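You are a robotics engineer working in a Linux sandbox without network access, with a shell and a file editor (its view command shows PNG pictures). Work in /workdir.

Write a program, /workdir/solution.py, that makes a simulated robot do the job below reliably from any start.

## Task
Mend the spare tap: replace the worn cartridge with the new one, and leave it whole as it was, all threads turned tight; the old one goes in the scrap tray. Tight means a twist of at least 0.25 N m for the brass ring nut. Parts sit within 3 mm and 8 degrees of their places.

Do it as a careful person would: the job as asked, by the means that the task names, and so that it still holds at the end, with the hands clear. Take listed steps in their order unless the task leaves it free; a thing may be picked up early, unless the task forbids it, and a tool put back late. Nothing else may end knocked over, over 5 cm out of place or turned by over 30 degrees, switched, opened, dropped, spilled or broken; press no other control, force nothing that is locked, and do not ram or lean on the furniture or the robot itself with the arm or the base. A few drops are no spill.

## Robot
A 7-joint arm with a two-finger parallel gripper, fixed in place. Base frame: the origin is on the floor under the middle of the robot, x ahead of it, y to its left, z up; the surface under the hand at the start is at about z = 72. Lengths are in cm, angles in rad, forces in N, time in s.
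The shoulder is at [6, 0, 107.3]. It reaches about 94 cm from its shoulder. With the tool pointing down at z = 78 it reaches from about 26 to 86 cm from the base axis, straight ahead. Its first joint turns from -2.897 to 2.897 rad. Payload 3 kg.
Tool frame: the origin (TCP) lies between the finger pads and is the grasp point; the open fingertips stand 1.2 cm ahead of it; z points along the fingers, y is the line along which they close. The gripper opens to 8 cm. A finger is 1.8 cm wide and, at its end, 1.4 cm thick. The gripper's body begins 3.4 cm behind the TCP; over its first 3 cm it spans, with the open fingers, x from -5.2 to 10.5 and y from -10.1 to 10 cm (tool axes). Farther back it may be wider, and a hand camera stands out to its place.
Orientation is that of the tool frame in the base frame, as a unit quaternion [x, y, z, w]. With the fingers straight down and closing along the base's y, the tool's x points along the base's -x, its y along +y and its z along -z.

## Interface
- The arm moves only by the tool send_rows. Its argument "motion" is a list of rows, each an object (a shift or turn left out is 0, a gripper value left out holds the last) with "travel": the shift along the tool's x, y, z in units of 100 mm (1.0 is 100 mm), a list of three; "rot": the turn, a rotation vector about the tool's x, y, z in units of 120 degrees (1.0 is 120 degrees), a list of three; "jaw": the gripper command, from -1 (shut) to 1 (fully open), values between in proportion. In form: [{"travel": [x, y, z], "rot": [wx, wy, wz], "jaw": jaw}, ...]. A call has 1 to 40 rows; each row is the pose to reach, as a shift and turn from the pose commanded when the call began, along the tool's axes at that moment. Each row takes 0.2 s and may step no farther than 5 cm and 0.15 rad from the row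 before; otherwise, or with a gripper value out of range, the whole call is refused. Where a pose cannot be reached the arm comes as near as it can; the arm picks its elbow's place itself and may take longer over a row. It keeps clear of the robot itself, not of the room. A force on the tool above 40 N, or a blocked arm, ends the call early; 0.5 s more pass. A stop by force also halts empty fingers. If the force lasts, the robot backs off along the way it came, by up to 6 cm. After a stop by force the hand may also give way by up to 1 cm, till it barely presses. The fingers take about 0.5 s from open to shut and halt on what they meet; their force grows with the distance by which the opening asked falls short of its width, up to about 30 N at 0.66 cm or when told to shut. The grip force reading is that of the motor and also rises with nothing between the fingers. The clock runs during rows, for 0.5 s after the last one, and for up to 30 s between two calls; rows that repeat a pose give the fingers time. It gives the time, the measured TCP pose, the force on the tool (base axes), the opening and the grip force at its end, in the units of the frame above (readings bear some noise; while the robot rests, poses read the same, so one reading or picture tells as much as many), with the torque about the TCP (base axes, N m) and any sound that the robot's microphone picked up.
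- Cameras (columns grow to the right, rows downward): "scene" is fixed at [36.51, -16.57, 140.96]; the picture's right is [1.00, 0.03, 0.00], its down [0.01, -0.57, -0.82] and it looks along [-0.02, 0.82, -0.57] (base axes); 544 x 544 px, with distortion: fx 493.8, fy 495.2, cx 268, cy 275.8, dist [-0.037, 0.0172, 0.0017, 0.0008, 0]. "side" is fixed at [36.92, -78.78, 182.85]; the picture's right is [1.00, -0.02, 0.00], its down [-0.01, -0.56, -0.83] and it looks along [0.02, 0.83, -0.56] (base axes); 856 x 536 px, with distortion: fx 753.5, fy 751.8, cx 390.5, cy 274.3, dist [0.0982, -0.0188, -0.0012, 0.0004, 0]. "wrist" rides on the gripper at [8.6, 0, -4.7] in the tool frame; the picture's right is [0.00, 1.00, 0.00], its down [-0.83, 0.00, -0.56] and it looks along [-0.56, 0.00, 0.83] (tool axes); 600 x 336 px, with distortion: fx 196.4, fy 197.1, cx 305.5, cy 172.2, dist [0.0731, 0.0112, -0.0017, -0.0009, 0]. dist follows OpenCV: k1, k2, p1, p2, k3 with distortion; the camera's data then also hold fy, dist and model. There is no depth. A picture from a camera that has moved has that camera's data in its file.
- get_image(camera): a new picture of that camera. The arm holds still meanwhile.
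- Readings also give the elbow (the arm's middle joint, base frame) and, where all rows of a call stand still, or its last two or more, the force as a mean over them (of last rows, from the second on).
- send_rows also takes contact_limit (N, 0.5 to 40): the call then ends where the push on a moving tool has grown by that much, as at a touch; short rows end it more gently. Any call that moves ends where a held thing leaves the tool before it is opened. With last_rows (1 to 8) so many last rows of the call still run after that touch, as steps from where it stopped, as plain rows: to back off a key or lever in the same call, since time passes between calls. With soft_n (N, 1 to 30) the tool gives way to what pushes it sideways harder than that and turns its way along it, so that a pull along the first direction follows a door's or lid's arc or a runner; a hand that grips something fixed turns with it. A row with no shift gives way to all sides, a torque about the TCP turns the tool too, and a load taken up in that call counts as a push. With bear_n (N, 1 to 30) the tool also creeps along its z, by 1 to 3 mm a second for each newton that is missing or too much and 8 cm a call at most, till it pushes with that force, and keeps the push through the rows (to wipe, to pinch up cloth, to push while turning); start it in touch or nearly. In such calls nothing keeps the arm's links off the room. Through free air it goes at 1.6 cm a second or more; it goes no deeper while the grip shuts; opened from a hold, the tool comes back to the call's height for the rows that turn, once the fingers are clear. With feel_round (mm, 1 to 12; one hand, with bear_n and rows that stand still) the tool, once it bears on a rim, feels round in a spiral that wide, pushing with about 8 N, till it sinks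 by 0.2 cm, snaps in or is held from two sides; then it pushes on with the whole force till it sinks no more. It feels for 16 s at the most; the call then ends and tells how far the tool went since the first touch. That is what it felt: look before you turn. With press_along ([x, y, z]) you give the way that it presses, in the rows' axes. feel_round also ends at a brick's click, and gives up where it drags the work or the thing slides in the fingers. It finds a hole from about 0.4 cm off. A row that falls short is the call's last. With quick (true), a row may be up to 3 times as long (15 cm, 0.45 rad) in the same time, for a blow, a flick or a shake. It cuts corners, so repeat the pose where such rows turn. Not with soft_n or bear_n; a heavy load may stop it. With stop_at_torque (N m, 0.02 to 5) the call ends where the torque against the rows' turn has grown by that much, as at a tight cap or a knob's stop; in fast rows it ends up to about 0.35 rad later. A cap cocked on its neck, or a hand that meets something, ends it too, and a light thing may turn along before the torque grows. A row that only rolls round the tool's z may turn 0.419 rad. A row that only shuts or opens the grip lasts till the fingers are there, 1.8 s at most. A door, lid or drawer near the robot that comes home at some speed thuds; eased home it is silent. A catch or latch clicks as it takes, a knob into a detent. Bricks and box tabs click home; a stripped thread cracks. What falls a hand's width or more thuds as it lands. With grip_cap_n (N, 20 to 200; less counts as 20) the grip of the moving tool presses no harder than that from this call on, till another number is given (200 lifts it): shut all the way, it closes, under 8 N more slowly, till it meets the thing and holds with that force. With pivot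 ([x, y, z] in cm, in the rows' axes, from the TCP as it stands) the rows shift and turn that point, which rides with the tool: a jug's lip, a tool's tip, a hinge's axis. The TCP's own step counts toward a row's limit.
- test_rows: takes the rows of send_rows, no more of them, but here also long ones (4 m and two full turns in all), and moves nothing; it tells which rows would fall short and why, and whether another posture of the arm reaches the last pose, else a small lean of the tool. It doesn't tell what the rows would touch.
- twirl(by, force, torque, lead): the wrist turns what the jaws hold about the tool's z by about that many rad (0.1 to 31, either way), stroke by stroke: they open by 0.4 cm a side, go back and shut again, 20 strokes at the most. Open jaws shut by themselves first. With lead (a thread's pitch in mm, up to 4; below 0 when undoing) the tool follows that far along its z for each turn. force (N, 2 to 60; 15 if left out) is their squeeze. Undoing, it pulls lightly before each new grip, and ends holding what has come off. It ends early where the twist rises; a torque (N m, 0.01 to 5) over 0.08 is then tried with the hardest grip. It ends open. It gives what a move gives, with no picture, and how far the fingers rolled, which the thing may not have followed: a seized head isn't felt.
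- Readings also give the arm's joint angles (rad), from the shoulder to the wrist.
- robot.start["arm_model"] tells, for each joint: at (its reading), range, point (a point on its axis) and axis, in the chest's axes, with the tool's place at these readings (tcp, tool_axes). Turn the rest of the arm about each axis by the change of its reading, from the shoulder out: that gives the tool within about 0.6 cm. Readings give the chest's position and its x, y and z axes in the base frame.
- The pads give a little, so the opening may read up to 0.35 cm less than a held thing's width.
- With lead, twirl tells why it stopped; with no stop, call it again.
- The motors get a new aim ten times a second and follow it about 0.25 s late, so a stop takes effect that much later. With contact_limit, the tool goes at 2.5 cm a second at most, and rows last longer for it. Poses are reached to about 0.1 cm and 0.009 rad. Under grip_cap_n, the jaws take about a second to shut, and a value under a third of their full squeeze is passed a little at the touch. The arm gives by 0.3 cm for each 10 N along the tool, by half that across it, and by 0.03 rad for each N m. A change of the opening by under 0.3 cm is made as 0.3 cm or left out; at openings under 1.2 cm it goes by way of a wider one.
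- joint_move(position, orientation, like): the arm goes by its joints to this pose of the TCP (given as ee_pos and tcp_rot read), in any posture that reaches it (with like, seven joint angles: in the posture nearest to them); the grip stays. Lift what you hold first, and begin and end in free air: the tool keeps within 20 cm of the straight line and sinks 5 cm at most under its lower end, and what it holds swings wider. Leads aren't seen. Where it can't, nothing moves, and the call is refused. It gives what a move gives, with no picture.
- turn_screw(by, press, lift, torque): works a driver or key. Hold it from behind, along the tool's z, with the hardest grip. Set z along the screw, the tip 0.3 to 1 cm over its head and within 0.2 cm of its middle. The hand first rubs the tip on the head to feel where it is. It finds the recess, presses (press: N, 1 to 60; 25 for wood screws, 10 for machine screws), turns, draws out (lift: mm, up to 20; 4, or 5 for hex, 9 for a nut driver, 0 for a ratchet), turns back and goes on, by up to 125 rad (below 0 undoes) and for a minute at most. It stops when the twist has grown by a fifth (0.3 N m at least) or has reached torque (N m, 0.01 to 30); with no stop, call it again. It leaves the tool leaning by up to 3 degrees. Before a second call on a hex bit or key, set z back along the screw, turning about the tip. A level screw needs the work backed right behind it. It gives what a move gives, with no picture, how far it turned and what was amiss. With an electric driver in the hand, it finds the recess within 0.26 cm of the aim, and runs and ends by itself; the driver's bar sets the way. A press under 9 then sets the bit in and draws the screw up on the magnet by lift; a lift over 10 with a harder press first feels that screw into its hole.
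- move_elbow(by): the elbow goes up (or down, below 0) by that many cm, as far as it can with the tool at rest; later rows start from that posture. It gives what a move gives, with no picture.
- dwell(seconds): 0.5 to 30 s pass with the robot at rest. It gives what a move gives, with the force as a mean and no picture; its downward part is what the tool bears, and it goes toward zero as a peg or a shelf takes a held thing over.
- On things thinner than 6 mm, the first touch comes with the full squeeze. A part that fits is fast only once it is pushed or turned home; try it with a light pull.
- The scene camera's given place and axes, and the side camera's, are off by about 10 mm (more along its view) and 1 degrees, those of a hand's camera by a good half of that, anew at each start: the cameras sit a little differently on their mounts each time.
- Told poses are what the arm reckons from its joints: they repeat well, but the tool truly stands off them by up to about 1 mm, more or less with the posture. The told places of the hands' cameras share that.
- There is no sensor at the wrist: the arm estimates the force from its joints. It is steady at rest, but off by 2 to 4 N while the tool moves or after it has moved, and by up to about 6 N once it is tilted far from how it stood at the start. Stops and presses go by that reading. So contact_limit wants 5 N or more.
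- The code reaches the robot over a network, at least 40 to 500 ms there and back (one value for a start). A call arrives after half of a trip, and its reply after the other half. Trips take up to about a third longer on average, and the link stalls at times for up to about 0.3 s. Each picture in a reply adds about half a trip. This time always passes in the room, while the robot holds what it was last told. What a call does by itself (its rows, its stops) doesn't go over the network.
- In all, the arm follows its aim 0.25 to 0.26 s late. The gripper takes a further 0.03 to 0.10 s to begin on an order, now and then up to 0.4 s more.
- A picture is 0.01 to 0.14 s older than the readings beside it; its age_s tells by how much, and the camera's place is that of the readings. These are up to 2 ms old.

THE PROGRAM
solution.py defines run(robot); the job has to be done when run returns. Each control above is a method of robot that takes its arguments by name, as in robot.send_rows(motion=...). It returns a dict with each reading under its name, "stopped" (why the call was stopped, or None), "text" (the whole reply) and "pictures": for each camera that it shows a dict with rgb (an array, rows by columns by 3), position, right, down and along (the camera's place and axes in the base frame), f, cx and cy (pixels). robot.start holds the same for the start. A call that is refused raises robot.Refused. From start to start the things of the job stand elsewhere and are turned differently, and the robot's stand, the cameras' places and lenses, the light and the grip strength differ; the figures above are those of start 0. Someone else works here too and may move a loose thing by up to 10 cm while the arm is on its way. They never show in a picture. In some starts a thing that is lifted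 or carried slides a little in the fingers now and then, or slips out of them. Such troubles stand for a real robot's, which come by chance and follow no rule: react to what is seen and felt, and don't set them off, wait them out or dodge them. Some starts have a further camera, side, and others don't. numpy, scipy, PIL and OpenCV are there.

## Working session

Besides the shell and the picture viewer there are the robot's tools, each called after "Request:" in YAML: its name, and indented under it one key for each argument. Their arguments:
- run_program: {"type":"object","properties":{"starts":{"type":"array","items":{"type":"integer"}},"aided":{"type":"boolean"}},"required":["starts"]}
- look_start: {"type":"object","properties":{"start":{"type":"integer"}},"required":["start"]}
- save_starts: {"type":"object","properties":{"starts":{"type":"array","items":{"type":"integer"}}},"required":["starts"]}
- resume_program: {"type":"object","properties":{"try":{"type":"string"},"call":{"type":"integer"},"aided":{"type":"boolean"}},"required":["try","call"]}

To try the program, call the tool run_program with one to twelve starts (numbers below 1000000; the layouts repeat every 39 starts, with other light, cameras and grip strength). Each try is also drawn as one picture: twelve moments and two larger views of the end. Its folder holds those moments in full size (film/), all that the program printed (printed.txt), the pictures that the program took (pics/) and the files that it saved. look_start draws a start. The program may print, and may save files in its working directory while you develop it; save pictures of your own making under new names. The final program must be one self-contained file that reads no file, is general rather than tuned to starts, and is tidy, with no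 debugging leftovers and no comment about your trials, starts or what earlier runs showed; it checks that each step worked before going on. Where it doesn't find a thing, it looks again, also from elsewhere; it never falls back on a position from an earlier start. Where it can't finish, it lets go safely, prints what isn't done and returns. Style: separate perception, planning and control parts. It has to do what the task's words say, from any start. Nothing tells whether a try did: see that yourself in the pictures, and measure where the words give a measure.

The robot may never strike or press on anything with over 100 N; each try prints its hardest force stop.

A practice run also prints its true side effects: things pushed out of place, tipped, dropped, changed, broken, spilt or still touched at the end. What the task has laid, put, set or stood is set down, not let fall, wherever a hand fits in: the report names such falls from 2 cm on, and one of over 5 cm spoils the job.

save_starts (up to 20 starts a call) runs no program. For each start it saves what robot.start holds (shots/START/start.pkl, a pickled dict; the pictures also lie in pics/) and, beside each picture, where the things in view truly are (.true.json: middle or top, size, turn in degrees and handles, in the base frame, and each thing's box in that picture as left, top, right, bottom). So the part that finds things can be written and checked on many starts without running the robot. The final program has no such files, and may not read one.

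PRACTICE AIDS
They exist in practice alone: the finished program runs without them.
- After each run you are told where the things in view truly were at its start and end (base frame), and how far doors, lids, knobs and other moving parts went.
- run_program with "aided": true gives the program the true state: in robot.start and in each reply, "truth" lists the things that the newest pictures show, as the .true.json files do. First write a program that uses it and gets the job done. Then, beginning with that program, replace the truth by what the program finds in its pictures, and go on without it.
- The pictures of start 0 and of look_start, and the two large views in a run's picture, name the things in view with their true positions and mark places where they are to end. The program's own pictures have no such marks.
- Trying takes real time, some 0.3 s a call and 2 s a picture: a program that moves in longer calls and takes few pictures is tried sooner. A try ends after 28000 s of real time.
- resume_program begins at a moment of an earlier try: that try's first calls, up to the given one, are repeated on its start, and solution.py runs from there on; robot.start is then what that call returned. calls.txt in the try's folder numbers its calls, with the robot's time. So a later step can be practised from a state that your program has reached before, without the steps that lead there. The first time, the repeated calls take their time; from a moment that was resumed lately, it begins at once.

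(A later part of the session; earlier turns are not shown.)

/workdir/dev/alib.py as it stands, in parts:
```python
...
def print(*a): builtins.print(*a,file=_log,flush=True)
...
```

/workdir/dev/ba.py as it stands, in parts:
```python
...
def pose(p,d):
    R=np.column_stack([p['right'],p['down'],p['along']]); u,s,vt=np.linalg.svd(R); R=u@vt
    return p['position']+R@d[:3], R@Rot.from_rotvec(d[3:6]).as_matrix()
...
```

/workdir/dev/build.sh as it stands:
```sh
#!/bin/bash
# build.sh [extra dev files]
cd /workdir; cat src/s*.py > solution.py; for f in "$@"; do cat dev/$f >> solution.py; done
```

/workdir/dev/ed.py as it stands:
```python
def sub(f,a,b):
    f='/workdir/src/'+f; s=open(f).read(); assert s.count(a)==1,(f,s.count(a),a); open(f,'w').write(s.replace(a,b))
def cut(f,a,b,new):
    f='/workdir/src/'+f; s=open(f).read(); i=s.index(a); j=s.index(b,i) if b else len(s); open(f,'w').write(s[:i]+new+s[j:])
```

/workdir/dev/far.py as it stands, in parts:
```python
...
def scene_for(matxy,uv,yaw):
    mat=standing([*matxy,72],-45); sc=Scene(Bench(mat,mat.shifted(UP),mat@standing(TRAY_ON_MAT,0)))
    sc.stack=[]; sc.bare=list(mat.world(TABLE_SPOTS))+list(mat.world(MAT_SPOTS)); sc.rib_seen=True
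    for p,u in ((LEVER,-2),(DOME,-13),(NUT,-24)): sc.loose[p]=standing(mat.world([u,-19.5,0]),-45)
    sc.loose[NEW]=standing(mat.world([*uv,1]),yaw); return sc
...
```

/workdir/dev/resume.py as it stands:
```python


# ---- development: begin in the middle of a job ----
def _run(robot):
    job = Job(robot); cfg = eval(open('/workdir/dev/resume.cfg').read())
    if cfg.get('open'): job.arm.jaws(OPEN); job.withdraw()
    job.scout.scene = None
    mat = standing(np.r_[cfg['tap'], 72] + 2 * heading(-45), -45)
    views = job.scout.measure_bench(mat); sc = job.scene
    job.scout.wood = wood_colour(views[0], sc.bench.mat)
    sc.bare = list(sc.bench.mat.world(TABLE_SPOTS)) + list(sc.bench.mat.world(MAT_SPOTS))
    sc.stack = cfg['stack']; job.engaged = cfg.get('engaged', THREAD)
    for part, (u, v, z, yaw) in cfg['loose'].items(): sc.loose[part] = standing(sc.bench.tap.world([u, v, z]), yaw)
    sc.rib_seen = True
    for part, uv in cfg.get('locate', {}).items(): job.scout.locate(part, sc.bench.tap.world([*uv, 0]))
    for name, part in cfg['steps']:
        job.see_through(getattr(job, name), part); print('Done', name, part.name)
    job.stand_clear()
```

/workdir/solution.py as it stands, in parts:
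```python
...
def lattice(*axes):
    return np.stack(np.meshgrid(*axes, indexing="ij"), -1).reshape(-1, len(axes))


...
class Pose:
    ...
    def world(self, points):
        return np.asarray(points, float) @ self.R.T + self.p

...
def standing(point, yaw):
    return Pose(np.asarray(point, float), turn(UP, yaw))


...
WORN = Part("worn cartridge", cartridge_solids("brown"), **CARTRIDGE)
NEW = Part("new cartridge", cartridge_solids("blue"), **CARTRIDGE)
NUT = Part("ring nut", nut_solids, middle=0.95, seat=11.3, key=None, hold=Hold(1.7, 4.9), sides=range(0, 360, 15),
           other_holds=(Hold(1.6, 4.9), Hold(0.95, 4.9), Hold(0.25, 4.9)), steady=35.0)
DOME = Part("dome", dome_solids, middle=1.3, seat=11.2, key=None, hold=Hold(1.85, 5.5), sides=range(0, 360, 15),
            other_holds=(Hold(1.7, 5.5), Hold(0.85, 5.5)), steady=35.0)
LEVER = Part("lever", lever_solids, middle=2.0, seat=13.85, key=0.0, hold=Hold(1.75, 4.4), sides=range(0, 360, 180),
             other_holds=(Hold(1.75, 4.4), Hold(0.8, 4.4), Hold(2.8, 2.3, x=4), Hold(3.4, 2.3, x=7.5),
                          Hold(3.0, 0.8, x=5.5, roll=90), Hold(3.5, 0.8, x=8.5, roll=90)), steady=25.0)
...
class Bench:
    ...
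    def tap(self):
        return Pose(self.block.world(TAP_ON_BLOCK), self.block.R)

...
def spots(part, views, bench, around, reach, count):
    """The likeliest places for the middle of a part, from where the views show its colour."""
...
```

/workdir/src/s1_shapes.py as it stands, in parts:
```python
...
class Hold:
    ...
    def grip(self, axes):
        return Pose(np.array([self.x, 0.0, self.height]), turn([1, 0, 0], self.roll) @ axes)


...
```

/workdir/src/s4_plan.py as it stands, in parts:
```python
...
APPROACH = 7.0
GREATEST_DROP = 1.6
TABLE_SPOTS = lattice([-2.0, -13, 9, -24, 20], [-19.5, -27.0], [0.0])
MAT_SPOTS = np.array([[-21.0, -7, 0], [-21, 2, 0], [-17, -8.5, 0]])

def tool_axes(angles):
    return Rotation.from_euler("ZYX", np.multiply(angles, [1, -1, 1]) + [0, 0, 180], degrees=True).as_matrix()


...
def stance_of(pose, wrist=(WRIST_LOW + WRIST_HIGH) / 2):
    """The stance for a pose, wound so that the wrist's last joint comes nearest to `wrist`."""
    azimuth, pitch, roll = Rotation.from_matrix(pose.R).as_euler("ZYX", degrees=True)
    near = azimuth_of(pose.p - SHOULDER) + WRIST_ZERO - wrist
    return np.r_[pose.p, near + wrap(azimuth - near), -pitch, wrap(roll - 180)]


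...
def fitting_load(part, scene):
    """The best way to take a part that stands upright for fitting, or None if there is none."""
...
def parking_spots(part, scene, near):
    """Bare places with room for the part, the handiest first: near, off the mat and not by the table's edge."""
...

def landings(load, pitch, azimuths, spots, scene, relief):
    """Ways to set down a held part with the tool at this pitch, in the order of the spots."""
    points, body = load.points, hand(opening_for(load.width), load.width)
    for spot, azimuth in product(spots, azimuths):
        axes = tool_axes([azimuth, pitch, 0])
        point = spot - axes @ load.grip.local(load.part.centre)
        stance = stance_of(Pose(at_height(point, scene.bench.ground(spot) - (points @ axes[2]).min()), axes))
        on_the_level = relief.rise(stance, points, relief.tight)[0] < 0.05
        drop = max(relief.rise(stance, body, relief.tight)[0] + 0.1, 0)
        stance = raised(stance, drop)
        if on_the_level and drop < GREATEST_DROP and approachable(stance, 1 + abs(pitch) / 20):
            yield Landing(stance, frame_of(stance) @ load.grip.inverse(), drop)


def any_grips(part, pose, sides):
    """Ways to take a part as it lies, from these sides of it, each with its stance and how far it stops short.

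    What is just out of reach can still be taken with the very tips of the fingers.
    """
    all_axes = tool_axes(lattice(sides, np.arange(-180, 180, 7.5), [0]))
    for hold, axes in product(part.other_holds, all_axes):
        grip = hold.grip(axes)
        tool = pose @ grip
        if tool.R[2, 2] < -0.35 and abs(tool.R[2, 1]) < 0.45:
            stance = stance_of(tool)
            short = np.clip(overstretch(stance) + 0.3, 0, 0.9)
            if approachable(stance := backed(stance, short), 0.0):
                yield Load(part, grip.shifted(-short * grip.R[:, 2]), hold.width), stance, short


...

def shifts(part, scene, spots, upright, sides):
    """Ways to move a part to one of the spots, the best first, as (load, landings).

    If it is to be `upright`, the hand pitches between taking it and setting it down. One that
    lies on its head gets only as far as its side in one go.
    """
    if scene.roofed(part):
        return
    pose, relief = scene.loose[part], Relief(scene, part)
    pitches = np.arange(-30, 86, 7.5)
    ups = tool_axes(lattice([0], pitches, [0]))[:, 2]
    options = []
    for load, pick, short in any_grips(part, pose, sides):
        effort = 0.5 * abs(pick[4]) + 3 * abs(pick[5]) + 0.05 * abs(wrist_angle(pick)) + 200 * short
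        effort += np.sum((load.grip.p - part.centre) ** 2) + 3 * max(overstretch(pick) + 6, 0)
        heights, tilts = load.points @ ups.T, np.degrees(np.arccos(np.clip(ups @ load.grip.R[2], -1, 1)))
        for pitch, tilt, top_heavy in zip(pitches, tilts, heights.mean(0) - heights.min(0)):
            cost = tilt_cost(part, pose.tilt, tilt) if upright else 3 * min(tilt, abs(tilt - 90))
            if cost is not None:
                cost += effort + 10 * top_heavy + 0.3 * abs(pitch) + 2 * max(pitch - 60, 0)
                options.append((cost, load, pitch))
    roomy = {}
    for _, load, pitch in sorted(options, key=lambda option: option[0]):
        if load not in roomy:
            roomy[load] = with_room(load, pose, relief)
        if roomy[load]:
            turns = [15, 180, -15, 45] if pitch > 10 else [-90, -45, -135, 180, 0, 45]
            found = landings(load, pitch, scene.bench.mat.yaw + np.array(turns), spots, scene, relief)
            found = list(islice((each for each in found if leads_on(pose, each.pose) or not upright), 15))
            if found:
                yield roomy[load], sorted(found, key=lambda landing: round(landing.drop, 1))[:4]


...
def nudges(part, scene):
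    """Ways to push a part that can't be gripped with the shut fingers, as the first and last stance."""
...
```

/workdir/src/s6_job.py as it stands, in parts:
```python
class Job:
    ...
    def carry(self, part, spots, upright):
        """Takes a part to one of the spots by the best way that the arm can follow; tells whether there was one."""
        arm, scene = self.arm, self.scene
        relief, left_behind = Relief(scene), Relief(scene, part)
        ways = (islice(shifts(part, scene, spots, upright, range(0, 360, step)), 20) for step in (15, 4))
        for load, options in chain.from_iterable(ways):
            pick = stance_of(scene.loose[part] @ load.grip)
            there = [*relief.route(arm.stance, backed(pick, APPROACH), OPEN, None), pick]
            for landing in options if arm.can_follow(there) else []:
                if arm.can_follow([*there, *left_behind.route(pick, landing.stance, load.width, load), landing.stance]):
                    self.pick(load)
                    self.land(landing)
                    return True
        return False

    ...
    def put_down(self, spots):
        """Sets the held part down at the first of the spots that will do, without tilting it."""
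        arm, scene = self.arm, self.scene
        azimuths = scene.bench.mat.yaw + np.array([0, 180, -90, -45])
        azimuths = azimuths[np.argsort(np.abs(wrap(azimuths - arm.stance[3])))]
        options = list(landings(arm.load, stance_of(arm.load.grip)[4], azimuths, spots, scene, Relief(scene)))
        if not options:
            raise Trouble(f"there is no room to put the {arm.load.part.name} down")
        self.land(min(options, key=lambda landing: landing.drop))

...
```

```bash
cd /workdir && dev/build.sh; r=runs/083_start1030; n=$(grep -n "DROP lever\|slipped\|LOST" $r/log.txt | grep -n DROP | tail -1); grep -n "DROP" $r/log.txt; L=$(grep -n "DROP" $r/log.txt | tail -1 | cut -d: -f1); tail -n +$((L-3)) $r/log.txt | grep -v " pic \|test " | cut -c1-190 | head -50; tail -n +$L $r/log.txt | grep "test " | cut -c8-90 | sort | uniq -c | sort -rn | head; tail -6 $r/log.txt | cut -c1-200
```

```text
227:      !!!! DROP dome row 7 of 22
279:      !!!! DROP lever row 11 of 20
      ## confirm lever at [  0.21 -19.48  -1.  ] yaw -45 tilt 0 | err [-0.11  0.02 -0.05] yaw 0 tilt 0 0.3s
226 t474 feel<pick<install            n9 [  0.15 -19.49  73.73] [315   0   0] q3 17 q7 -51 F[0 1 2] w 7.50    
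227 t475 jaws<close_on<pick           n3 [  0.15 -19.49  73.72] [315   0   0] q3 17 q7 -51 F[-1  1  1] w 4.38    
      !!!! DROP lever row 11 of 20
228 t479 travel<insert<install        n16 [ 0.09 -9.41 88.12] [315   0   0] q3 24 q7 -63 F[0 1 1] w 5.38 off[ 0.22  0.62 13.32] tilt 0   ['heard: thud']
229 t481 travel<insert<install        n3 [ 0.09 -9.41 88.12] [315   0   0] q3 24 q7 -63 F[0 0 1] w 0.00 off[ 0.22  0.62 13.32] tilt 0   
      ## install LOST [37.46 57.28 88.12]
230 t483 withdraw<recover<see_through n5 [ 0.07 -9.42 95.14] [315   0   0] q3 27 q7 -64 F[1 0 2] w 0.00    
231 t485 jaws<withdraw<recover        n3 [ 0.06 -9.42 95.14] [315   0   0] q3 27 q7 -64 F[0 0 2] w 8.00    
232 t488 travel<look_round<locate     n14 [ 0.08 -9.41 95.52] [401   0   0] q3 41 q7 -145 F[ 1 -1  0] w 8.00    
234 t493 travel<look_round<locate     n19 [ 0.11 -9.36 95.52] [281   0   0] q3 22 q7 -33 F[0 0 1] w 8.00    
236 t498 travel<look_round<locate     n19 [ 0.09 -9.4  95.49] [161   0   0] q3 3 q7 81 F[1 0 2] w 8.00    
      ## look_round support 24.4 tilt 0 6.0s
      ## locate lever at [  0.37 -10.03   0.01] yaw -46 tilt 0 | err [ 0.02 -0.09 -0.04] yaw -0 tilt 0 rib True 6.0s
      ## clear_away [] False LOST? 0.0s
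239 t521 travel<nudge<stand_up        n12 [-5.02 -8.66 84.74] [210   0   0] q3 10 q7 40 F[0 1 1] w 8.00    
240 t523 jaws<nudge<stand_up          n3 [-5.03 -8.65 84.69] [210   0   0] q3 10 q7 40 F[0 1 1] w 0.00    
241 t524 nudge<stand_up<set_aside     n3 [-4.91 -8.61 81.45] [210   0   0] q3 10 q7 41 F[0 1 2] w 0.00    
242 t528 feel<nudge<stand_up          n13 [-4.94 -8.53 74.35] [210   0   0] q3 8 q7 41 F[1 2 2] w 0.00    
243 t530 feel<nudge<stand_up          n10 [-2.46 -9.34 74.54] [210   0   0] q3 8 q7 40 F[2 1 0] w 0.00   stopped in row 9: the force on the tool changed by as much a 
      ## set_aside LOST [38.97 53.61 75.01]
      ## install LOST [38.97 53.61 75.01]
244 t532 withdraw<recover<see_through n5 [-2.47 -9.3  81.4 ] [210   0   0] q3 10 q7 39 F[0 0 1] w 0.00    
245 t534 jaws<withdraw<recover        n3 [-2.47 -9.31 81.4 ] [210   0   0] q3 10 q7 39 F[0 0 1] w 8.00    
246 t537 travel<look_round<locate     n13 [  3.68 -10.93  95.53] [158   0   0] q3 4 q7 81 F[1 1 2] w 8.00    
248 t542 travel<look_round<locate     n19 [  3.74 -10.92  95.45] [279   0   0] q3 21 q7 -33 F[0 0 1] w 8.00    
250 t547 travel<look_round<locate     n19 [  3.76 -10.92  95.56] [398   0   0] q3 39 q7 -147 F[1 0 1] w 8.00    
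      ## look_round support 24.4 tilt 0 4.3s
      ## locate lever at [  1.73 -10.44   0.  ] yaw -46 tilt 0 | err [ 0.03 -0.1  -0.05] yaw 0 tilt 0 rib True 4.3s
      ## clear_away [] False LOST? 0.0s
253 t572 travel<nudge<stand_up        n32 [-3.58 -9.07 84.7 ] [210   0   0] q3 8 q7 38 F[-1  1  1] w 8.00    
254 t574 jaws<nudge<stand_up          n3 [-3.57 -9.06 84.7 ] [210   0   0] q3 8 q7 38 F[0 1 1] w 0.00    
255 t575 nudge<stand_up<set_aside     n3 [-3.6  -9.02 81.31] [210   0   0] q3 8 q7 39 F[1 1 1] w 0.00    
256 t579 feel<nudge<stand_up          n13 [-3.65 -8.98 74.44] [210   0   0] q3 7 q7 39 F[0 1 2] w 0.00    
257 t581 feel<nudge<stand_up          n10 [-1.26 -9.58 74.54] [210   0   0] q3 6 q7 38 F[2 1 1] w 0.00   stopped in row 8: the force on the tool changed by as much a 
      ## set_aside LOST [39.64 52.36 75.  ]
      ## install LOST [39.64 52.36 75.  ]
258 t583 withdraw<recover<see_through n5 [-1.24 -9.63 81.42] [210   0   0] q3 8 q7 37 F[0 0 1] w 0.00    
259 t584 jaws<withdraw<recover        n3 [-1.25 -9.63 81.41] [210   0   0] q3 8 q7 37 F[0 0 1] w 7.95    
260 t588 travel<look_round<locate     n13 [  5.02 -11.39  95.56] [158   0   0] q3 1 q7 80 F[0 2 0] w 7.95    
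262 t593 travel<look_round<locate     n19 [  5.14 -11.32  95.45] [277   0   0] q3 19 q7 -34 F[0 0 1] w 7.95    
264 t598 travel<look_round<locate     n19 [  5.11 -11.36  95.5 ] [397   0   0] q3 35 q7 -148 F[0 0 0] w 7.95    
      ## look_round support 24.4 tilt 0 4.3s
      ## locate lever at [  2.64 -10.64   0.  ] yaw -46 tilt 0 | err [ 0.02 -0.09 -0.05] yaw 0 tilt 0 rib True 4.3s
      ## clear_away [] False LOST? 0.0s
267 t623 travel<nudge<stand_up        n31 [-2.73 -9.21 84.69] [210   0   0] q3 6 q7 36 F[1 0 1] w 7.95    
268 t624 jaws<nudge<stand_up          n3 [-2.72 -9.22 84.68] [210   0   0] q3 6 q7 36 F[1 0 1] w 0.00    
269 t626 nudge<stand_up<set_aside     n3 [-2.68 -9.23 81.41] [210   0   0] q3 5 q7 37 F[0 0 2] w 0.00    
270 t629 feel<nudge<stand_up          n13 [-2.66 -9.18 74.36] [210   0   0] q3 5 q7 37 F[2 1 2] w 0.00    
271 t632 feel<nudge<stand_up          n10 [-0.68 -9.79 74.49] [210   0   0] q3 4 q7 36 F[1 0 2] w 0.00   stopped in row 7: the force on the tool changed by as much a 
      3  test every row is in reach 
{'name': 'chrome lever', 'centre': [41.6, 51.3, 75.2], 'size': [12.5, 4.4, 4.3], 'yaw': -45.0, 'tilt': 0, 'foot_top_z': [73.0, 77.3]}
{'name': 'chrome dome', 'centre': [44.1, 64.0, 85.5], 'size': [5.5, 5.5, 2.6], 'yaw': -166.0, 'tilt': 0, 'foot_top_z': [84.2, 86.8]}
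{'name': 'brass ring nut', 'centre': [44.1, 64.0, 85.2], 'size': [4.9, 4.9, 1.9], 'yaw': 164.0, 'tilt': 0, 'foot_top_z': [84.3, 86.2]}
{'name': 'worn cartridge', 'centre': [55.3, 44.6, 76.9], 'size': [3.5, 3.7, 6.9], 'yaw': 1.0, 'tilt': 0, 'foot_top_z': [73.4, 80.3]}
{'name': 'new cartridge', 'centre': [44.1, 64.0, 85.7], 'size': [3.5, 3.7, 6.9], 'yaw': -45.0, 'tilt': 0, 'foot_top_z': [82.2, 89.1]}
{'name': 'spare tap', 'centre': [47.8, 60.3, 79.3], 'size': [23.5, 12.0, 12.6], 'yaw': -45.0, 'tilt': 0, 'foot_top_z': [73.0, 85.6]}
```

View /workdir/runs/083_start1030/film.png

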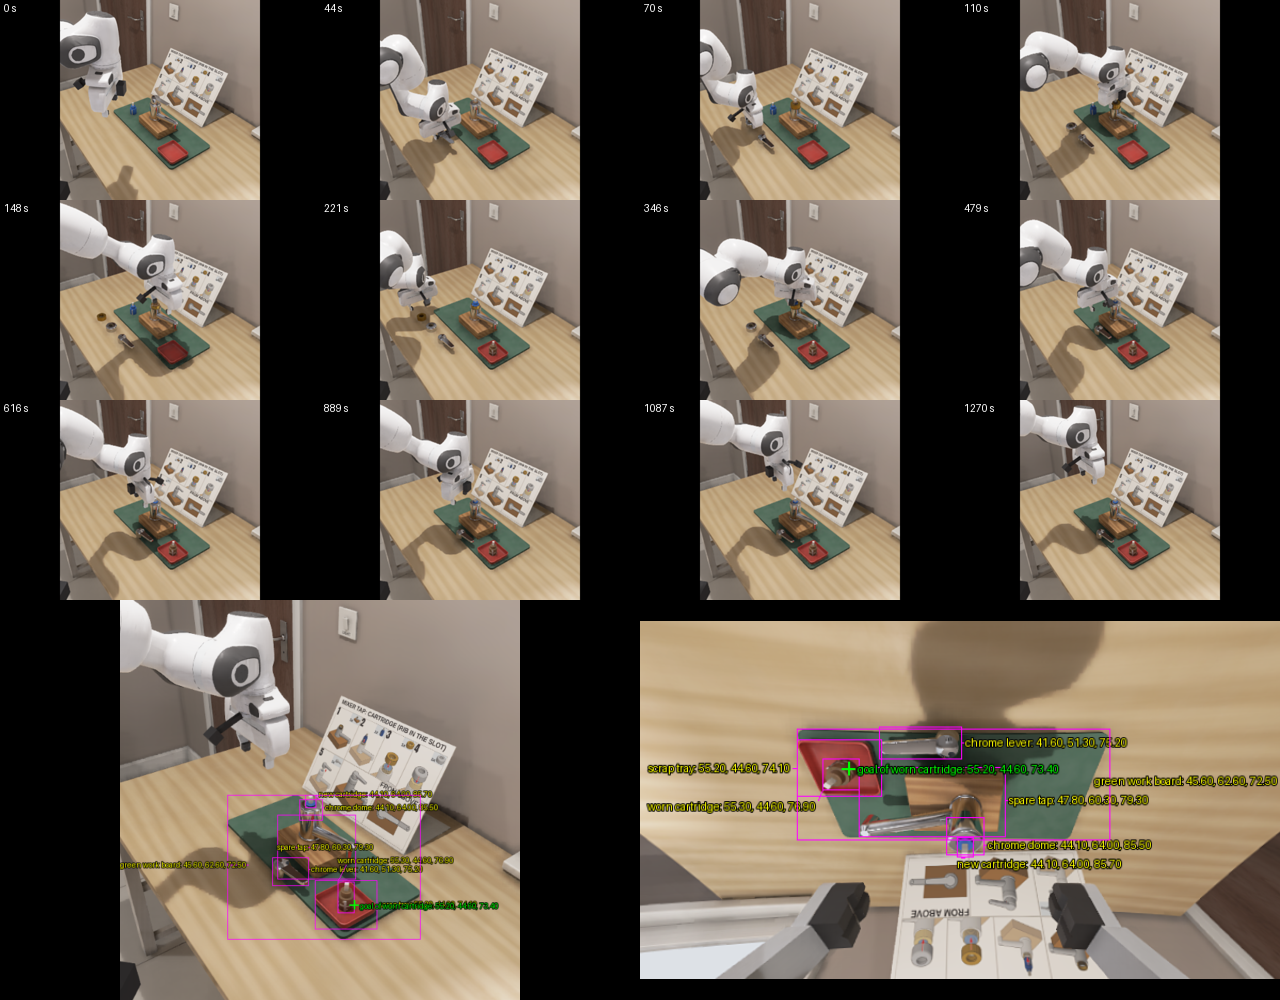

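```bash
cd /workdir && r=runs/083_start1030; tail -n +279 $r/log.txt | grep "feel<nudge\|## locate\|travel<nudge\|test " | cut -c1-170 | head -50; grep -n "^BLOCK\|^MAT\b\|^TRAY\|^LEVER\|^MAT =\|^TAP_\|^SPOUT" -A3 src/s1*.py | head -70
```

```text
      ## locate lever at [  0.37 -10.03   0.01] yaw -46 tilt 0 | err [ 0.02 -0.09 -0.04] yaw -0 tilt 0 rib True 6.0s
238     test every row is in reach 
239 t521 travel<nudge<stand_up        n12 [-5.02 -8.66 84.74] [210   0   0] q3 10 q7 40 F[0 1 1] w 8.00    
242 t528 feel<nudge<stand_up          n13 [-4.94 -8.53 74.35] [210   0   0] q3 8 q7 41 F[1 2 2] w 0.00    
243 t530 feel<nudge<stand_up          n10 [-2.46 -9.34 74.54] [210   0   0] q3 8 q7 40 F[2 1 0] w 0.00   stopped in row 9: the force on the tool changed by as much a 
      ## locate lever at [  1.73 -10.44   0.  ] yaw -46 tilt 0 | err [ 0.03 -0.1  -0.05] yaw 0 tilt 0 rib True 4.3s
252     test every row is in reach 
253 t572 travel<nudge<stand_up        n32 [-3.58 -9.07 84.7 ] [210   0   0] q3 8 q7 38 F[-1  1  1] w 8.00    
256 t579 feel<nudge<stand_up          n13 [-3.65 -8.98 74.44] [210   0   0] q3 7 q7 39 F[0 1 2] w 0.00    
257 t581 feel<nudge<stand_up          n10 [-1.26 -9.58 74.54] [210   0   0] q3 6 q7 38 F[2 1 1] w 0.00   stopped in row 8: the force on the tool changed by as much a 
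      ## locate lever at [  2.64 -10.64   0.  ] yaw -46 tilt 0 | err [ 0.02 -0.09 -0.05] yaw 0 tilt 0 rib True 4.3s
266     test every row is in reach 
267 t623 travel<nudge<stand_up        n31 [-2.73 -9.21 84.69] [210   0   0] q3 6 q7 36 F[1 0 1] w 7.95    
270 t629 feel<nudge<stand_up          n13 [-2.66 -9.18 74.36] [210   0   0] q3 5 q7 37 F[2 1 2] w 0.00    
271 t632 feel<nudge<stand_up          n10 [-0.68 -9.79 74.49] [210   0   0] q3 4 q7 36 F[1 0 2] w 0.00   stopped in row 7: the force on the tool changed by as much a 
      ## locate lever at [  3.3  -10.79   0.  ] yaw -45 tilt 0 | err [ 0.02 -0.13 -0.05] yaw 0 tilt 0 rib True 4.3s
      ## locate lever at [  3.25 -10.77   0.  ] yaw -45 tilt 0 | err [-0.01 -0.09 -0.05] yaw 0 tilt 0 rib True 4.3s
      ## locate lever at [  3.23 -10.79   0.  ] yaw -45 tilt 0 | err [-0.03 -0.08 -0.05] yaw 0 tilt 0 rib True 4.9s
      ## locate lever at [  3.22 -10.78   0.  ] yaw -45 tilt 0 | err [-0.03 -0.07 -0.05] yaw 0 tilt 0 rib True 5.4s
      ## locate lever at [  3.24 -10.78   0.  ] yaw -45 tilt 0 | err [-0.01 -0.08 -0.05] yaw 0 tilt 0 rib True 4.5s
      ## locate lever at [  3.24 -10.78   0.  ] yaw -45 tilt 0 | err [-0.02 -0.09 -0.05] yaw -0 tilt 0 rib True 6.8s
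      ## locate lever at [  3.23 -10.81   0.  ] yaw -45 tilt 0 | err [-0.03 -0.08 -0.05] yaw 0 tilt 0 rib True 5.8s
      ## locate lever at [  3.24 -10.81   0.  ] yaw -45 tilt 0 | err [-0.03 -0.1  -0.05] yaw 0 tilt 0 rib True 5.9s
      ## locate lever at [  3.28 -10.78   0.  ] yaw -45 tilt 0 | err [ 0.01 -0.11 -0.05] yaw 0 tilt 0 rib True 5.0s
      ## locate lever at [  3.25 -10.78   0.  ] yaw -45 tilt 0 | err [-0.   -0.09 -0.05] yaw 0 tilt 0 rib True 6.0s
      ## locate lever at [  3.22 -10.8    0.  ] yaw -45 tilt 0 | err [-0.03 -0.07 -0.05] yaw 0 tilt 0 rib True 4.5s
      ## locate lever at [  3.24 -10.79   0.  ] yaw -45 tilt 0 | err [-0.03 -0.09 -0.05] yaw 0 tilt 0 rib True 5.3s
      ## locate lever at [  3.23 -10.78   0.  ] yaw -45 tilt 0 | err [-0.02 -0.07 -0.05] yaw 0 tilt 0 rib True 5.7s
      ## locate lever at [  3.23 -10.78   0.  ] yaw -45 tilt 0 | err [-0.02 -0.07 -0.05] yaw 0 tilt 0 rib True 5.9s
      ## locate lever at [  3.25 -10.78   0.  ] yaw -45 tilt 0 | err [-0.   -0.09 -0.05] yaw 0 tilt 0 rib True 5.3s
      ## locate lever at [  3.27 -10.8    0.  ] yaw -45 tilt 0 | err [-0.   -0.1  -0.05] yaw 0 tilt 0 rib True 4.0s
      ## locate lever at [  3.21 -10.79   0.  ] yaw -45 tilt 0 | err [-0.04 -0.06 -0.05] yaw 0 tilt 0 rib True 4.3s
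      ## locate lever at [  3.23 -10.79   0.  ] yaw -45 tilt 0 | err [-0.03 -0.08 -0.05] yaw 0 tilt 0 rib True 3.9s
      ## locate lever at [  3.21 -10.79   0.  ] yaw -45 tilt 0 | err [-0.04 -0.06 -0.05] yaw 0 tilt 0 rib True 4.0s
42:MAT = Slab(52.0, 24.0, 1.0, 2.5, 0.29, 0.12)
43:BLOCK = Slab(17.0, 12.0, 4.6, 0.7, 0.65, 0.56)
44:TRAY = Slab(11.0, 10.0, 2.2, 1.5, 0.1, 0.3)
45-MAT_Z = TABLE_Z + MAT.height
46:BLOCK_TOP_Z = MAT_Z + 4.5
47:TRAY_FLOOR_Z = MAT_Z + 0.4
48:TRAY_WALL = 0.6
49:TAP_ON_BLOCK = np.array([-2.0, 0.0, 0.0])
50:TRAY_ON_MAT = np.array([19.5, -6.0, MAT.height])
51-WORK_MIDDLE, WORK_HALF = np.array([0.0, -10.0]), np.array([44.0, 24.0])
52-
53-
--
182:LEVER = Part("lever", lever_solids, middle=2.0, seat=13.85, key=0.0, hold=Hold(1.75, 4.4), sides=range(0, 360, 180),
183-             other_holds=(Hold(1.75, 4.4), Hold(0.8, 4.4), Hold(2.8, 2.3, x=4), Hold(3.4, 2.3, x=7.5),
184-                          Hold(3.0, 0.8, x=5.5, roll=90), Hold(3.5, 0.8, x=8.5, roll=90)), steady=25.0)
185-
--
229:TAP_BODY = rod([0, 0, 4.5], [0, 0, 12.6], 2.9)
230:TAP_TOP = rod([0, 0, 12.6], [0, 0, 18.0], 2.9)
231:SPOUT = np.vstack([rod([2, 0, 8.3], [16, 0, 11.8], 1.3), rod([2, 0, 6.1], [16, 0, 8.0], 1.3)])
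232-LEAFLET = block_of([-34, 0, 0], [32, 26, 0], 0.3)
233-LEAFLET = LEAFLET + [0, 13, MAT.height] + np.outer(np.minimum(2.0 * LEAFLET[:, 1], 28), UP)
```

```bash
cd /workdir && ls src; sed -n 1,260p src/s1*.py
```

```text
s0_head.py
s1_shapes.py
s2_see.py
s3_parts.py
s4_plan.py
s5_control.py
s6_job.py
# ----------------------------------------------------------------------------------------------
# Shapes
# ----------------------------------------------------------------------------------------------

TABLE_Z = 72.0


@dataclass
class Slab:
    """A flat box with rounded edges; its frame lies in the middle of its underside."""

    length: float
    width: float
    height: float
    corner: float
    top_round: float
    foot_round: float

    def inset(self, local):
        """How far points lie inside the plan of the slab; negative outside."""
        return (np.array([self.length, self.width]) / 2 - np.abs(local[..., :2])).min(-1)

    def corners(self):
        return lattice([-0.5, 0.5], [-0.5, 0.5], [0.0, 1.0]) * [self.length, self.width, self.height]

    def outline(self, eye, count):
        """Points of the outline seen from `eye`, with their directions along and across it."""
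        half = np.array([self.length, self.width, 0.0]) / 2
        out = np.repeat([[0.0, -1, 0], [1, 0, 0], [0, 1, 0], [-1, 0, 0]], count, 0)
        along = np.cross(UP, out)
        share = np.tile((np.arange(count) + 0.5) * 2 / count - 1, 4)[:, None]
        points = out * half + along * (half - self.corner) * share
        near = ((eye - points) * out).sum(1) > 0
        radius = np.where(near, self.foot_round, self.top_round)[:, None]
        points = points - radius * out
        points[:, 2] = np.where(near, self.foot_round, self.height - self.top_round)
        across = unit(np.cross(along, points - eye))
        across *= np.sign((across * out).sum(1))[:, None]
        return points + radius * across, along, across


MAT = Slab(52.0, 24.0, 1.0, 2.5, 0.29, 0.12)
BLOCK = Slab(17.0, 12.0, 4.6, 0.7, 0.65, 0.56)
TRAY = Slab(11.0, 10.0, 2.2, 1.5, 0.1, 0.3)
MAT_Z = TABLE_Z + MAT.height
BLOCK_TOP_Z = MAT_Z + 4.5
TRAY_FLOOR_Z = MAT_Z + 0.4
TRAY_WALL = 0.6
TAP_ON_BLOCK = np.array([-2.0, 0.0, 0.0])
TRAY_ON_MAT = np.array([19.5, -6.0, MAT.height])
WORK_MIDDLE, WORK_HALF = np.array([0.0, -10.0]), np.array([44.0, 24.0])


def drum(points, radius, low, high, rounding=0.0):
    """Signed distance from an upright cylinder with a rounded top edge."""
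    out = np.hypot(points[..., 0], points[..., 1]) - radius + rounding
    over = points[..., 2] - high + rounding
    shell = np.hypot(np.maximum(out, 0), np.maximum(over, 0)) + np.minimum(np.maximum(out, over), 0)
    return np.maximum(shell - rounding, low - points[..., 2])


def brick(points, centre, half):
    return (np.abs(points - centre) - half).max(-1)


def lever_solids(points):
    """The lever has its blade towards x."""
    cap = np.linalg.norm(points - [0, 0, -0.45], axis=-1) - 3.95
    side = drum(points, 2.2, 0, 9) + 0.2 * np.clip(points[..., 2] - 1.95, 0, 1) ** 2
    hub = np.maximum(np.maximum(side, cap), -drum(points, 1.3, -1, 1.0))
    flat = (points - [1.8, 0, 2.7]) @ turn([0, -1, 0], 9.5)
    blade = np.maximum(drum(flat - np.clip(flat * [1, 0, 0], 0, 7.4), 1.15, -0.6, 0), -flat[..., 0])
    return {"chrome": np.minimum(hub, blade)}


def dome_solids(points):
    hollow = np.minimum(drum(points, 2.5, -1, 2.1), drum(points, 1.3, -1, 9))
    return {"chrome": np.maximum(drum(points, 2.75, 0, 2.55, 0.6), -hollow)}


def nut_solids(points):
    hollow = np.minimum(drum(points, 2.0, -1, 1.5), drum(points, 1.3, -1, 9))
    return {"brass": np.maximum(drum(points, 2.42, 0, 1.9), -hollow)}


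def cartridge_solids(colour):
    """A cartridge has its rib towards x."""
    def solids(points):
        body = np.minimum(drum(points, 1.75, 0, 3.6), drum(points, 1.2, 0, 5.0))
        stem, rib = brick(points, [0, 0, 5.9], [0.45, 0.45, 1.0]), brick(points, [1.7, 0, 1.6], [0.25, 0.2, 1.5])
        return {colour: body, "white": np.minimum(stem, rib)}
    return solids


class Skin:
    """Points spread evenly over a part, with their normals, materials and lines of sight."""

    SIGHTS = unit(lattice(*[np.linspace(-1, 1, 8)] * 3))

    def __init__(self, solids, spacing):
        def distance(points):
            return np.min(list(solids(points).values()), 0)

        def slope(points):
            return unit(np.stack([distance(points + d) - distance(points - d) for d in 0.01 * np.eye(3)], -1))

        askew = turn(unit(np.array([1.0, 2.0, 3.0])), 50)
        cells = lattice(*[span(12, 3 * spacing)] * 3) @ askew
        cells = cells[np.abs(distance(cells)) < 3 * spacing]
        grid = (cells[:, None] + lattice(*[span(spacing, spacing)] * 3) @ askew).reshape(-1, 3)
        points = grid[np.abs(distance(grid)) < spacing / 2]
        self.normals = slope(points)
        points = points - self.normals * distance(points)[:, None]
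        on_face = np.abs(distance(points)) < 0.01
        self.points, self.normals = points[on_face], self.normals[on_face]
        self.materials = list(solids(self.points))
        self.material = np.argmin(list(solids(self.points).values()), 0)
        self.weight = spacing ** 2 * np.where(np.array(self.materials)[self.material] == "white", 3.0, 1.0)
        self.open = self.normals @ self.SIGHTS.T > -0.2
        for length in (0.5, 0.9, 1.4, 2.0, 2.7, 3.5, 4.5):
            self.open &= distance((self.points + 0.1 * self.normals)[:, None] + length * self.SIGHTS) > 0
        self.inner = (self.normals[:, :2] * self.points[:, :2]).sum(1) < -1.5

    def clear(self, directions):
        """Whether the part itself leaves each point in sight from its direction."""
        cube = directions / np.abs(directions).max(-1, keepdims=True)
        cell = np.rint((cube + 1) * 3.5).astype(int) @ [64, 8, 1]
        return self.open[np.arange(len(self.points)), cell]


@dataclass
class Hold:
    """A place where the fingers can take a part, and its width there.

    They close across the part's z, or with a `roll` of 90 along it.
    """

    height: float
    width: float
    x: float = 0.0
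    roll: float = 0.0

    def grip(self, axes):
        return Pose(np.array([self.x, 0.0, self.height]), turn([1, 0, 0], self.roll) @ axes)


@dataclass(eq=False)
class Part:
    """A part of the tap; its frame lies in the middle of its foot.

    `middle` is the height of its bulk, `seat` that of its foot over the tap's when it is home,
    and `key` the azimuth that it must have on the tap, if any. For fitting it is taken by `hold`,
    from one of its `sides`; `other_holds` serve to move it. Let go, it rights itself from a tilt
    of up to `steady`.
    """

    name: str
    solids: object
    middle: float
    seat: float
    key: object
    hold: Hold
    sides: range
    other_holds: tuple
    steady: float

    def __post_init__(self):
        self.coarse, self.fine = Skin(self.solids, 0.6), Skin(self.solids, 0.22)
        self.centre = self.middle * UP
        self.radius = np.linalg.norm(self.fine.points - self.centre, axis=1).max()
        self.keyed = self.key is not None


CARTRIDGE = dict(middle=2.2, seat=9.2, key=-90.0, hold=Hold(6.35, 0.9), sides=range(0, 360, 90),
                 other_holds=(Hold(2.4, 3.5), Hold(5.2, 2.4), Hold(6.6, 1.05)), steady=12.0)
WORN = Part("worn cartridge", cartridge_solids("brown"), **CARTRIDGE)
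NEW = Part("new cartridge", cartridge_solids("blue"), **CARTRIDGE)
NUT = Part("ring nut", nut_solids, middle=0.95, seat=11.3, key=None, hold=Hold(1.7, 4.9), sides=range(0, 360, 15),
           other_holds=(Hold(1.6, 4.9), Hold(0.95, 4.9), Hold(0.25, 4.9)), steady=35.0)
DOME = Part("dome", dome_solids, middle=1.3, seat=11.2, key=None, hold=Hold(1.85, 5.5), sides=range(0, 360, 15),
            other_holds=(Hold(1.7, 5.5), Hold(0.85, 5.5)), steady=35.0)
LEVER = Part("lever", lever_solids, middle=2.0, seat=13.85, key=0.0, hold=Hold(1.75, 4.4), sides=range(0, 360, 180),
             other_holds=(Hold(1.75, 4.4), Hold(0.8, 4.4), Hold(2.8, 2.3, x=4), Hold(3.4, 2.3, x=7.5),
                          Hold(3.0, 0.8, x=5.5, roll=90), Hold(3.5, 0.8, x=8.5, roll=90)), steady=25.0)


def block_of(low, high, step):
    """Points that fill a box."""
    return lattice(*[np.linspace(a, b, int(np.ceil((b - a) / step)) + 1) for a, b in zip(low, high)])


def rod(start, end, radius):
    """Points that fill a level-ended rod."""
    disc = block_of([-radius, -radius, 0], [radius, radius, 0], 0.3)
    disc = disc[np.linalg.norm(disc, axis=1) <= radius]
    return (np.linspace(start, end, 30)[:, None] + disc).reshape(-1, 3)


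def shell_of(box, step):
    """Points on the faces of a box, given by its lowest and highest corner."""
    points = block_of(*box, step)
    return points[(np.isclose(points, box[0]) | np.isclose(points, box[1])).any(1)]


FINGER_BOXES = np.array([[[-0.9, 0, -1.0], [0.9, 1.4, 1.2]], [[-1.1, 0.3, -3.4], [1.1, 2.8, -1.3]]])
PALM_BOXES = np.array([[[-3.2, -10.1, -9], [3.2, 10.1, -3.4]], [[3.2, -2, -11], [10.5, 2, -3.5]],
                       [[-5.25, -6, -9], [0, 6, -4.5]]])
FINGER = np.vstack([shell_of(box, 0.5) for box in FINGER_BOXES])
PALM = np.vstack([shell_of(box, 1.0) for box in PALM_BOXES] + [shell_of([[-5.2, -5.2, -28], [5.2, 5.2, -9]], 1.8)])


def fingers(opening):
    """Points of each of the two fingers, in the tool's frame."""
    return [(FINGER + [0, opening / 2, 0]) * [1, side, 1] for side in (-1, 1)]


def hand(*openings):
    """Points of the whole hand with the fingers at each of these openings, in the tool's frame."""
    return np.vstack([PALM] + [finger for opening in openings for finger in fingers(opening)])


def gap_to_hand(points, opening):
    """How near the points, given in the tool's frame, come to the hand."""
    folded = np.column_stack([points[:, 0], np.abs(points[:, 1]), points[:, 2]])
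    boxes = np.vstack([PALM_BOXES, FINGER_BOXES + [0, opening / 2, 0]])
    return min(brick(folded, (low + high) / 2, (high - low) / 2).min() for low, high in boxes)


TAP_BODY = rod([0, 0, 4.5], [0, 0, 12.6], 2.9)
TAP_TOP = rod([0, 0, 12.6], [0, 0, 18.0], 2.9)
SPOUT = np.vstack([rod([2, 0, 8.3], [16, 0, 11.8], 1.3), rod([2, 0, 6.1], [16, 0, 8.0], 1.3)])
LEAFLET = block_of([-34, 0, 0], [32, 26, 0], 0.3)
LEAFLET = LEAFLET + [0, 13, MAT.height] + np.outer(np.minimum(2.0 * LEAFLET[:, 1], 28), UP)
```

```bash
cd /workdir/dev && python - <<'E'
from ed import *
f='s4_plan.py'
sub(f,'''def landings(load, pitch, azimuths, spots, scene, relief):
    """Ways to set down a held part with the tool at this pitch, in the order of the spots."""''','''def landings(load, pitch, roll, azimuths, spots, scene, relief):
    """Ways to set down a held part with the tool at this pitch and roll, in the order of the spots."""''')
sub(f,"axes = tool_axes([azimuth, pitch, 0])\n        point","axes = tool_axes([azimuth, pitch, roll])\n        point")
sub(f,'''def any_grips(part, pose, sides):
    """Ways to take a part as it lies, from these sides of it, each with its stance and how far it stops short.
''','''def any_grips(part, pose, step, roll):
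    """Ways to take a part as it lies, from sides `step` apart, each with its stance and how far it stops short.
''')
sub(f,"lattice(sides, np.arange(-180, 180, 7.5), [0])","lattice(range(0, 360, step), np.arange(-180, 180, 7.5), [roll])")
sub(f,"def shifts(part, scene, spots, upright, sides):","def shifts(part, scene, spots, upright, step, roll):")
sub(f,"ups = tool_axes(lattice([0], pitches, [0]))[:, 2]","ups = tool_axes(lattice([0], pitches, [roll]))[:, 2]")
sub(f,"in any_grips(part, pose, sides):\n        effort","in any_grips(part, pose, step, roll):\n        effort")
sub(f,"found = landings(load, pitch, scene","found = landings(load, pitch, roll, scene")
sub(f,"GREATEST_DROP = 1.6\n","GREATEST_DROP = 1.6\nGRIP_SEARCHES = ((15, 0), (4, 0), (15, 22), (15, -22))  # step between sides, roll: the plainest grips come first\n")
f='s6_job.py'
sub(f,"upright, range(0, 360, step)), 20) for step in (15, 4))","upright, *search), 20) for search in GRIP_SEARCHES)")
sub(f,"landings(arm.load, stance_of(arm.load.grip)[4], azimuths","landings(arm.load, *stance_of(arm.load.grip)[4:], azimuths")
E
cd ..; dev/build.sh; awk 'length>120' solution.py; cd dev; cat > near.py <<'E'
from far import *
from multiprocessing import Pool
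def case(a):
    part,u,v,yaw=a; part={'L':LEVER,'N':NUT,'D':DOME,'C':NEW}[part]
    sc=scene_for((45.6,62.6),(0,0),0); sc.loose={}; sc.stack={LEVER:[NEW,NUT,DOME],DOME:[NEW,NUT],NUT:[NEW],NEW:[]}[part]
    sc.loose[WORN]=standing(sc.bench.tray.world([0,0,.4]),0)
    sc.loose[part]=pose=standing(sc.bench.tap.world([u,v,0]),-45+yaw); t=time.time()
    out='fit' if fitting_load(part,sc) else ''
    for s in GRIP_SEARCHES:
        if out: break
        g=next(shifts(part,sc,parking_spots(part,sc,pose.p),True,*s),None)
        if g: out='%s w%.1f pick %s land %s tilt %.0f'%(s,g[0].width,stance_of(pose@g[0].grip)[3:],g[1][0].stance[3:],g[1][0].pose.tilt)
    if not out: out='nudge' if next(nudges(part,sc),None) else 'NONE'
    return a,out,'%.0fs'%(time.time()-t)
if __name__=='__main__':
    cs=[('L',u,v,y) for u in (0.4,3.25) for v in (-8.5,-9.2,-10,-10.8,-11.8) for y in (0,-20)]+[(p,0,v,0) for p in 'NDC' for v in (-8.9,-10,-11.5)]
    for r in Pool(4).imap(case,cs): print(*r)
E
OMP_NUM_THREADS=1 python near.py
```

```text
('L', 0.4, -8.5, 0) nudge 45s
('L', 0.4, -8.5, -20) (4, 0) w2.3 pick [283. -30.   0.] land [225. -30.   0.] tilt 0 23s
('L', 0.4, -9.2, 0) nudge 47s
('L', 0.4, -9.2, -20) (15, 0) w2.3 pick [280.  -0.   0.] land [225.   0.   0.] tilt 0 4s
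('L', 0.4, -10, 0) nudge 48s
('L', 0.4, -10, -20) (15, 0) w2.3 pick [280.  -0.   0.] land [225.   0.   0.] tilt 0 3s
('L', 0.4, -10.8, 0) (15, 0) w4.4 pick [360.   37.5   0. ] land [330.   37.5   0. ] tilt 0 3s
('L', 0.4, -10.8, -20) (15, 0) w4.4 pick [250.  -0.   0.] land [225.   0.   0.] tilt 0 2s
('L', 0.4, -11.8, 0) (15, 0) w4.4 pick [180.   -7.5   0. ] land [225.   -7.5   0. ] tilt 0 2s
('L', 0.4, -11.8, -20) (15, 0) w4.4 pick [250.  -0.   0.] land [225.   0.   0.] tilt 0 2s
('L', 3.25, -8.5, 0) NONE 52s
('L', 3.25, -8.5, -20) (4, 0) w2.3 pick [287. -30.   0.] land [225. -30.   0.] tilt 0 24s
('L', 3.25, -9.2, 0) NONE 48s
('L', 3.25, -9.2, -20) (15, 0) w2.3 pick [280.  -0.   0.] land [225.   0.   0.] tilt 0 5s
('L', 3.25, -10, 0) nudge 42s
('L', 3.25, -10, -20) (15, 0) w2.3 pick [280.  -0.   0.] land [225.   0.   0.] tilt 0 4s
('L', 3.25, -10.8, 0) (15, 22) w2.3 pick [315.  -0.  22.] land [225.   0.  22.] tilt 0 26s
('L', 3.25, -10.8, -20) (15, 0) w4.4 pick [250.  -0.   0.] land [225.   0.   0.] tilt 0 3s
('L', 3.25, -11.8, 0) (15, 0) w4.4 pick [270.    7.5  -0. ] land [225.    7.5   0. ] tilt 0 3s
('L', 3.25, -11.8, -20) (15, 0) w4.4 pick [250.  -0.   0.] land [225.   0.   0.] tilt 0 2s
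('N', 0, -8.9, 0) fit 0s
('N', 0, -10, 0) fit 0s
('N', 0, -11.5, 0) fit 0s
('D', 0, -8.9, 0) fit 0s
('D', 0, -10, 0) fit 0s
('D', 0, -11.5, 0) fit 0s
('C', 0, -8.9, 0) fit 0s
('C', 0, -10, 0) fit 0s
('C', 0, -11.5, 0) fit 0s
```

```bash
cd /workdir/dev && sed -i 's/abs(tool.R\[2, 1\]) < 0.45/abs(tool.R[2, 1]) < 0.45 + abs(roll) \/ 150/' ../src/s4_plan.py && ./build.sh && cat > near2.py <<'E'
from far import *
from multiprocessing import Pool
def case(a):
    u,v,yaw=a; part=LEVER
    sc=scene_for((45.6,62.6),(0,0),0); sc.loose={}; sc.stack=[NEW,NUT,DOME]
    sc.loose[WORN]=standing(sc.bench.tray.world([0,0,.4]),0)
    sc.loose[part]=pose=standing(sc.bench.tap.world([u,v,0]),-45+yaw); out=[]
    for s in ((15,22),(15,30),(15,38)):
        g=next(shifts(part,sc,parking_spots(part,sc,pose.p),True,*s),None)
        out.append('%s w%.1f x%.1f %s'%(s[1],g[0].width,g[0].grip.p[0],stance_of(pose@g[0].grip)[3:]) if g else '-')
    return a,out
if __name__=='__main__':
    cs=[(u,v,0) for u in (-2,0.4,3.25) for v in (-8.5,-9.2,-10,-10.8)]+[(0.4,-10,8),(0.4,-10.8,12)]
    for r in Pool(4).imap(case,cs): print(*r)
E
OMP_NUM_THREADS=1 python near2.py
```

```text
(-2, -8.5, 0) ['-', '-', '-']
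(-2, -9.2, 0) ['-', '-', '-']
(-2, -10, 0) ['-', '-', '38 w2.3 x7.5 [315.  -0.  38.]']
(-2, -10.8, 0) ['22 w2.3 x7.5 [315.  -0.  22.]', '30 w2.3 x4.0 [315.  -0.  30.]', '38 w2.3 x7.5 [300.  -0.  38.]']
(0.4, -8.5, 0) ['-', '-', '-']
(0.4, -9.2, 0) ['-', '-', '-']
(0.4, -10, 0) ['-', '30 w2.3 x7.5 [330.  15.  30.]', '38 w2.3 x7.5 [315.  -0.  38.]']
(0.4, -10.8, 0) ['22 w2.3 x4.0 [315.   -7.5  22. ]', '30 w2.3 x4.0 [315.  -0.  30.]', '38 w2.3 x7.5 [300.  -0.  38.]']
(3.25, -8.5, 0) ['-', '-', '-']
(3.25, -9.2, 0) ['-', '-', '-']
(3.25, -10, 0) ['-', '30 w2.3 x7.5 [300.  -0.  30.]', '38 w2.3 x7.5 [300.  -0.  38.]']
(3.25, -10.8, 0) ['22 w2.3 x4.0 [315.  -0.  22.]', '30 w2.3 x4.0 [315.  -0.  30.]', '38 w2.3 x7.5 [300.  -0.  38.]']
(0.4, -10, 8) ['-', '-', '-']
(0.4, -10.8, 12) ['-', '-', '-']
```

```bash
cd /workdir/dev && python - <<'E'
from ed import *
f='s4_plan.py'
sub(f,"abs(tool.R[2, 1]) < 0.45 + abs(roll) / 150","abs(tool.R[2, 1]) < (0.6 if roll else 0.45)")
sub(f,"(15, 22), (15, -22))","(15, 34), (15, -34))")
E
echo "dict(open=True, tap=[44.1,64.0], stack=[NEW,NUT,DOME], loose={WORN:(21.5,-6,0.4,0)}, locate={LEVER:(0,-10)}, steps=[('install',LEVER)])" > resume.cfg; ./build.sh proxy.py resume.py; sed -n 226,231p ../runs/083_start1030/calls.txt | cut -c1-120
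```

```text
226 473.7 s send_rows
227 475.2 s send_rows
228 479.2 s send_rows
229 481.0 s send_rows
230 482.7 s send_rows
231 484.6 s send_rows
```

Request:
resume_program:
  try: "083_start1030"
  call: 229
  aided: true

```text
start 1030: the program ran to its end; ended at 1054 s after 172 calls; force stops 0; side effects: none; picture: runs/084_start1030/film.png
truly, at the start (base frame, cm): new cartridge middle [30.8, 71.7, 76.5], turned -5.0 degrees; chrome dome middle [44.2, 64.0, 85.5], turned -45.0 degrees; chrome lever middle [47.1, 61.1, 89.0], turned -45.0 degrees; scrap tray top [55.2, 44.5, 73.4], turned -45.0 degrees
truly, at the end (base frame, cm): new cartridge middle [44.1, 64.0, 85.7], turned -45.0 degrees; chrome dome middle [44.1, 64.0, 85.5], turned -166.0 degrees; chrome lever middle [47.0, 61.2, 89.0], turned -45.0 degrees; worn cartridge middle [55.3, 44.6, 76.9], turned 1.0 degrees; scrap tray top [55.2, 44.6, 73.4], turned -45.0 degrees; spare tap middle [47.8, 60.3, 79.3], turned -45.0 degrees; green work board middle [45.6, 62.6, 72.5], turned -45.0 degrees; scrap tray middle [55.2, 44.6, 74.1], turned -45.0 degrees
The lever is not seen where it was.
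Done install lever
```

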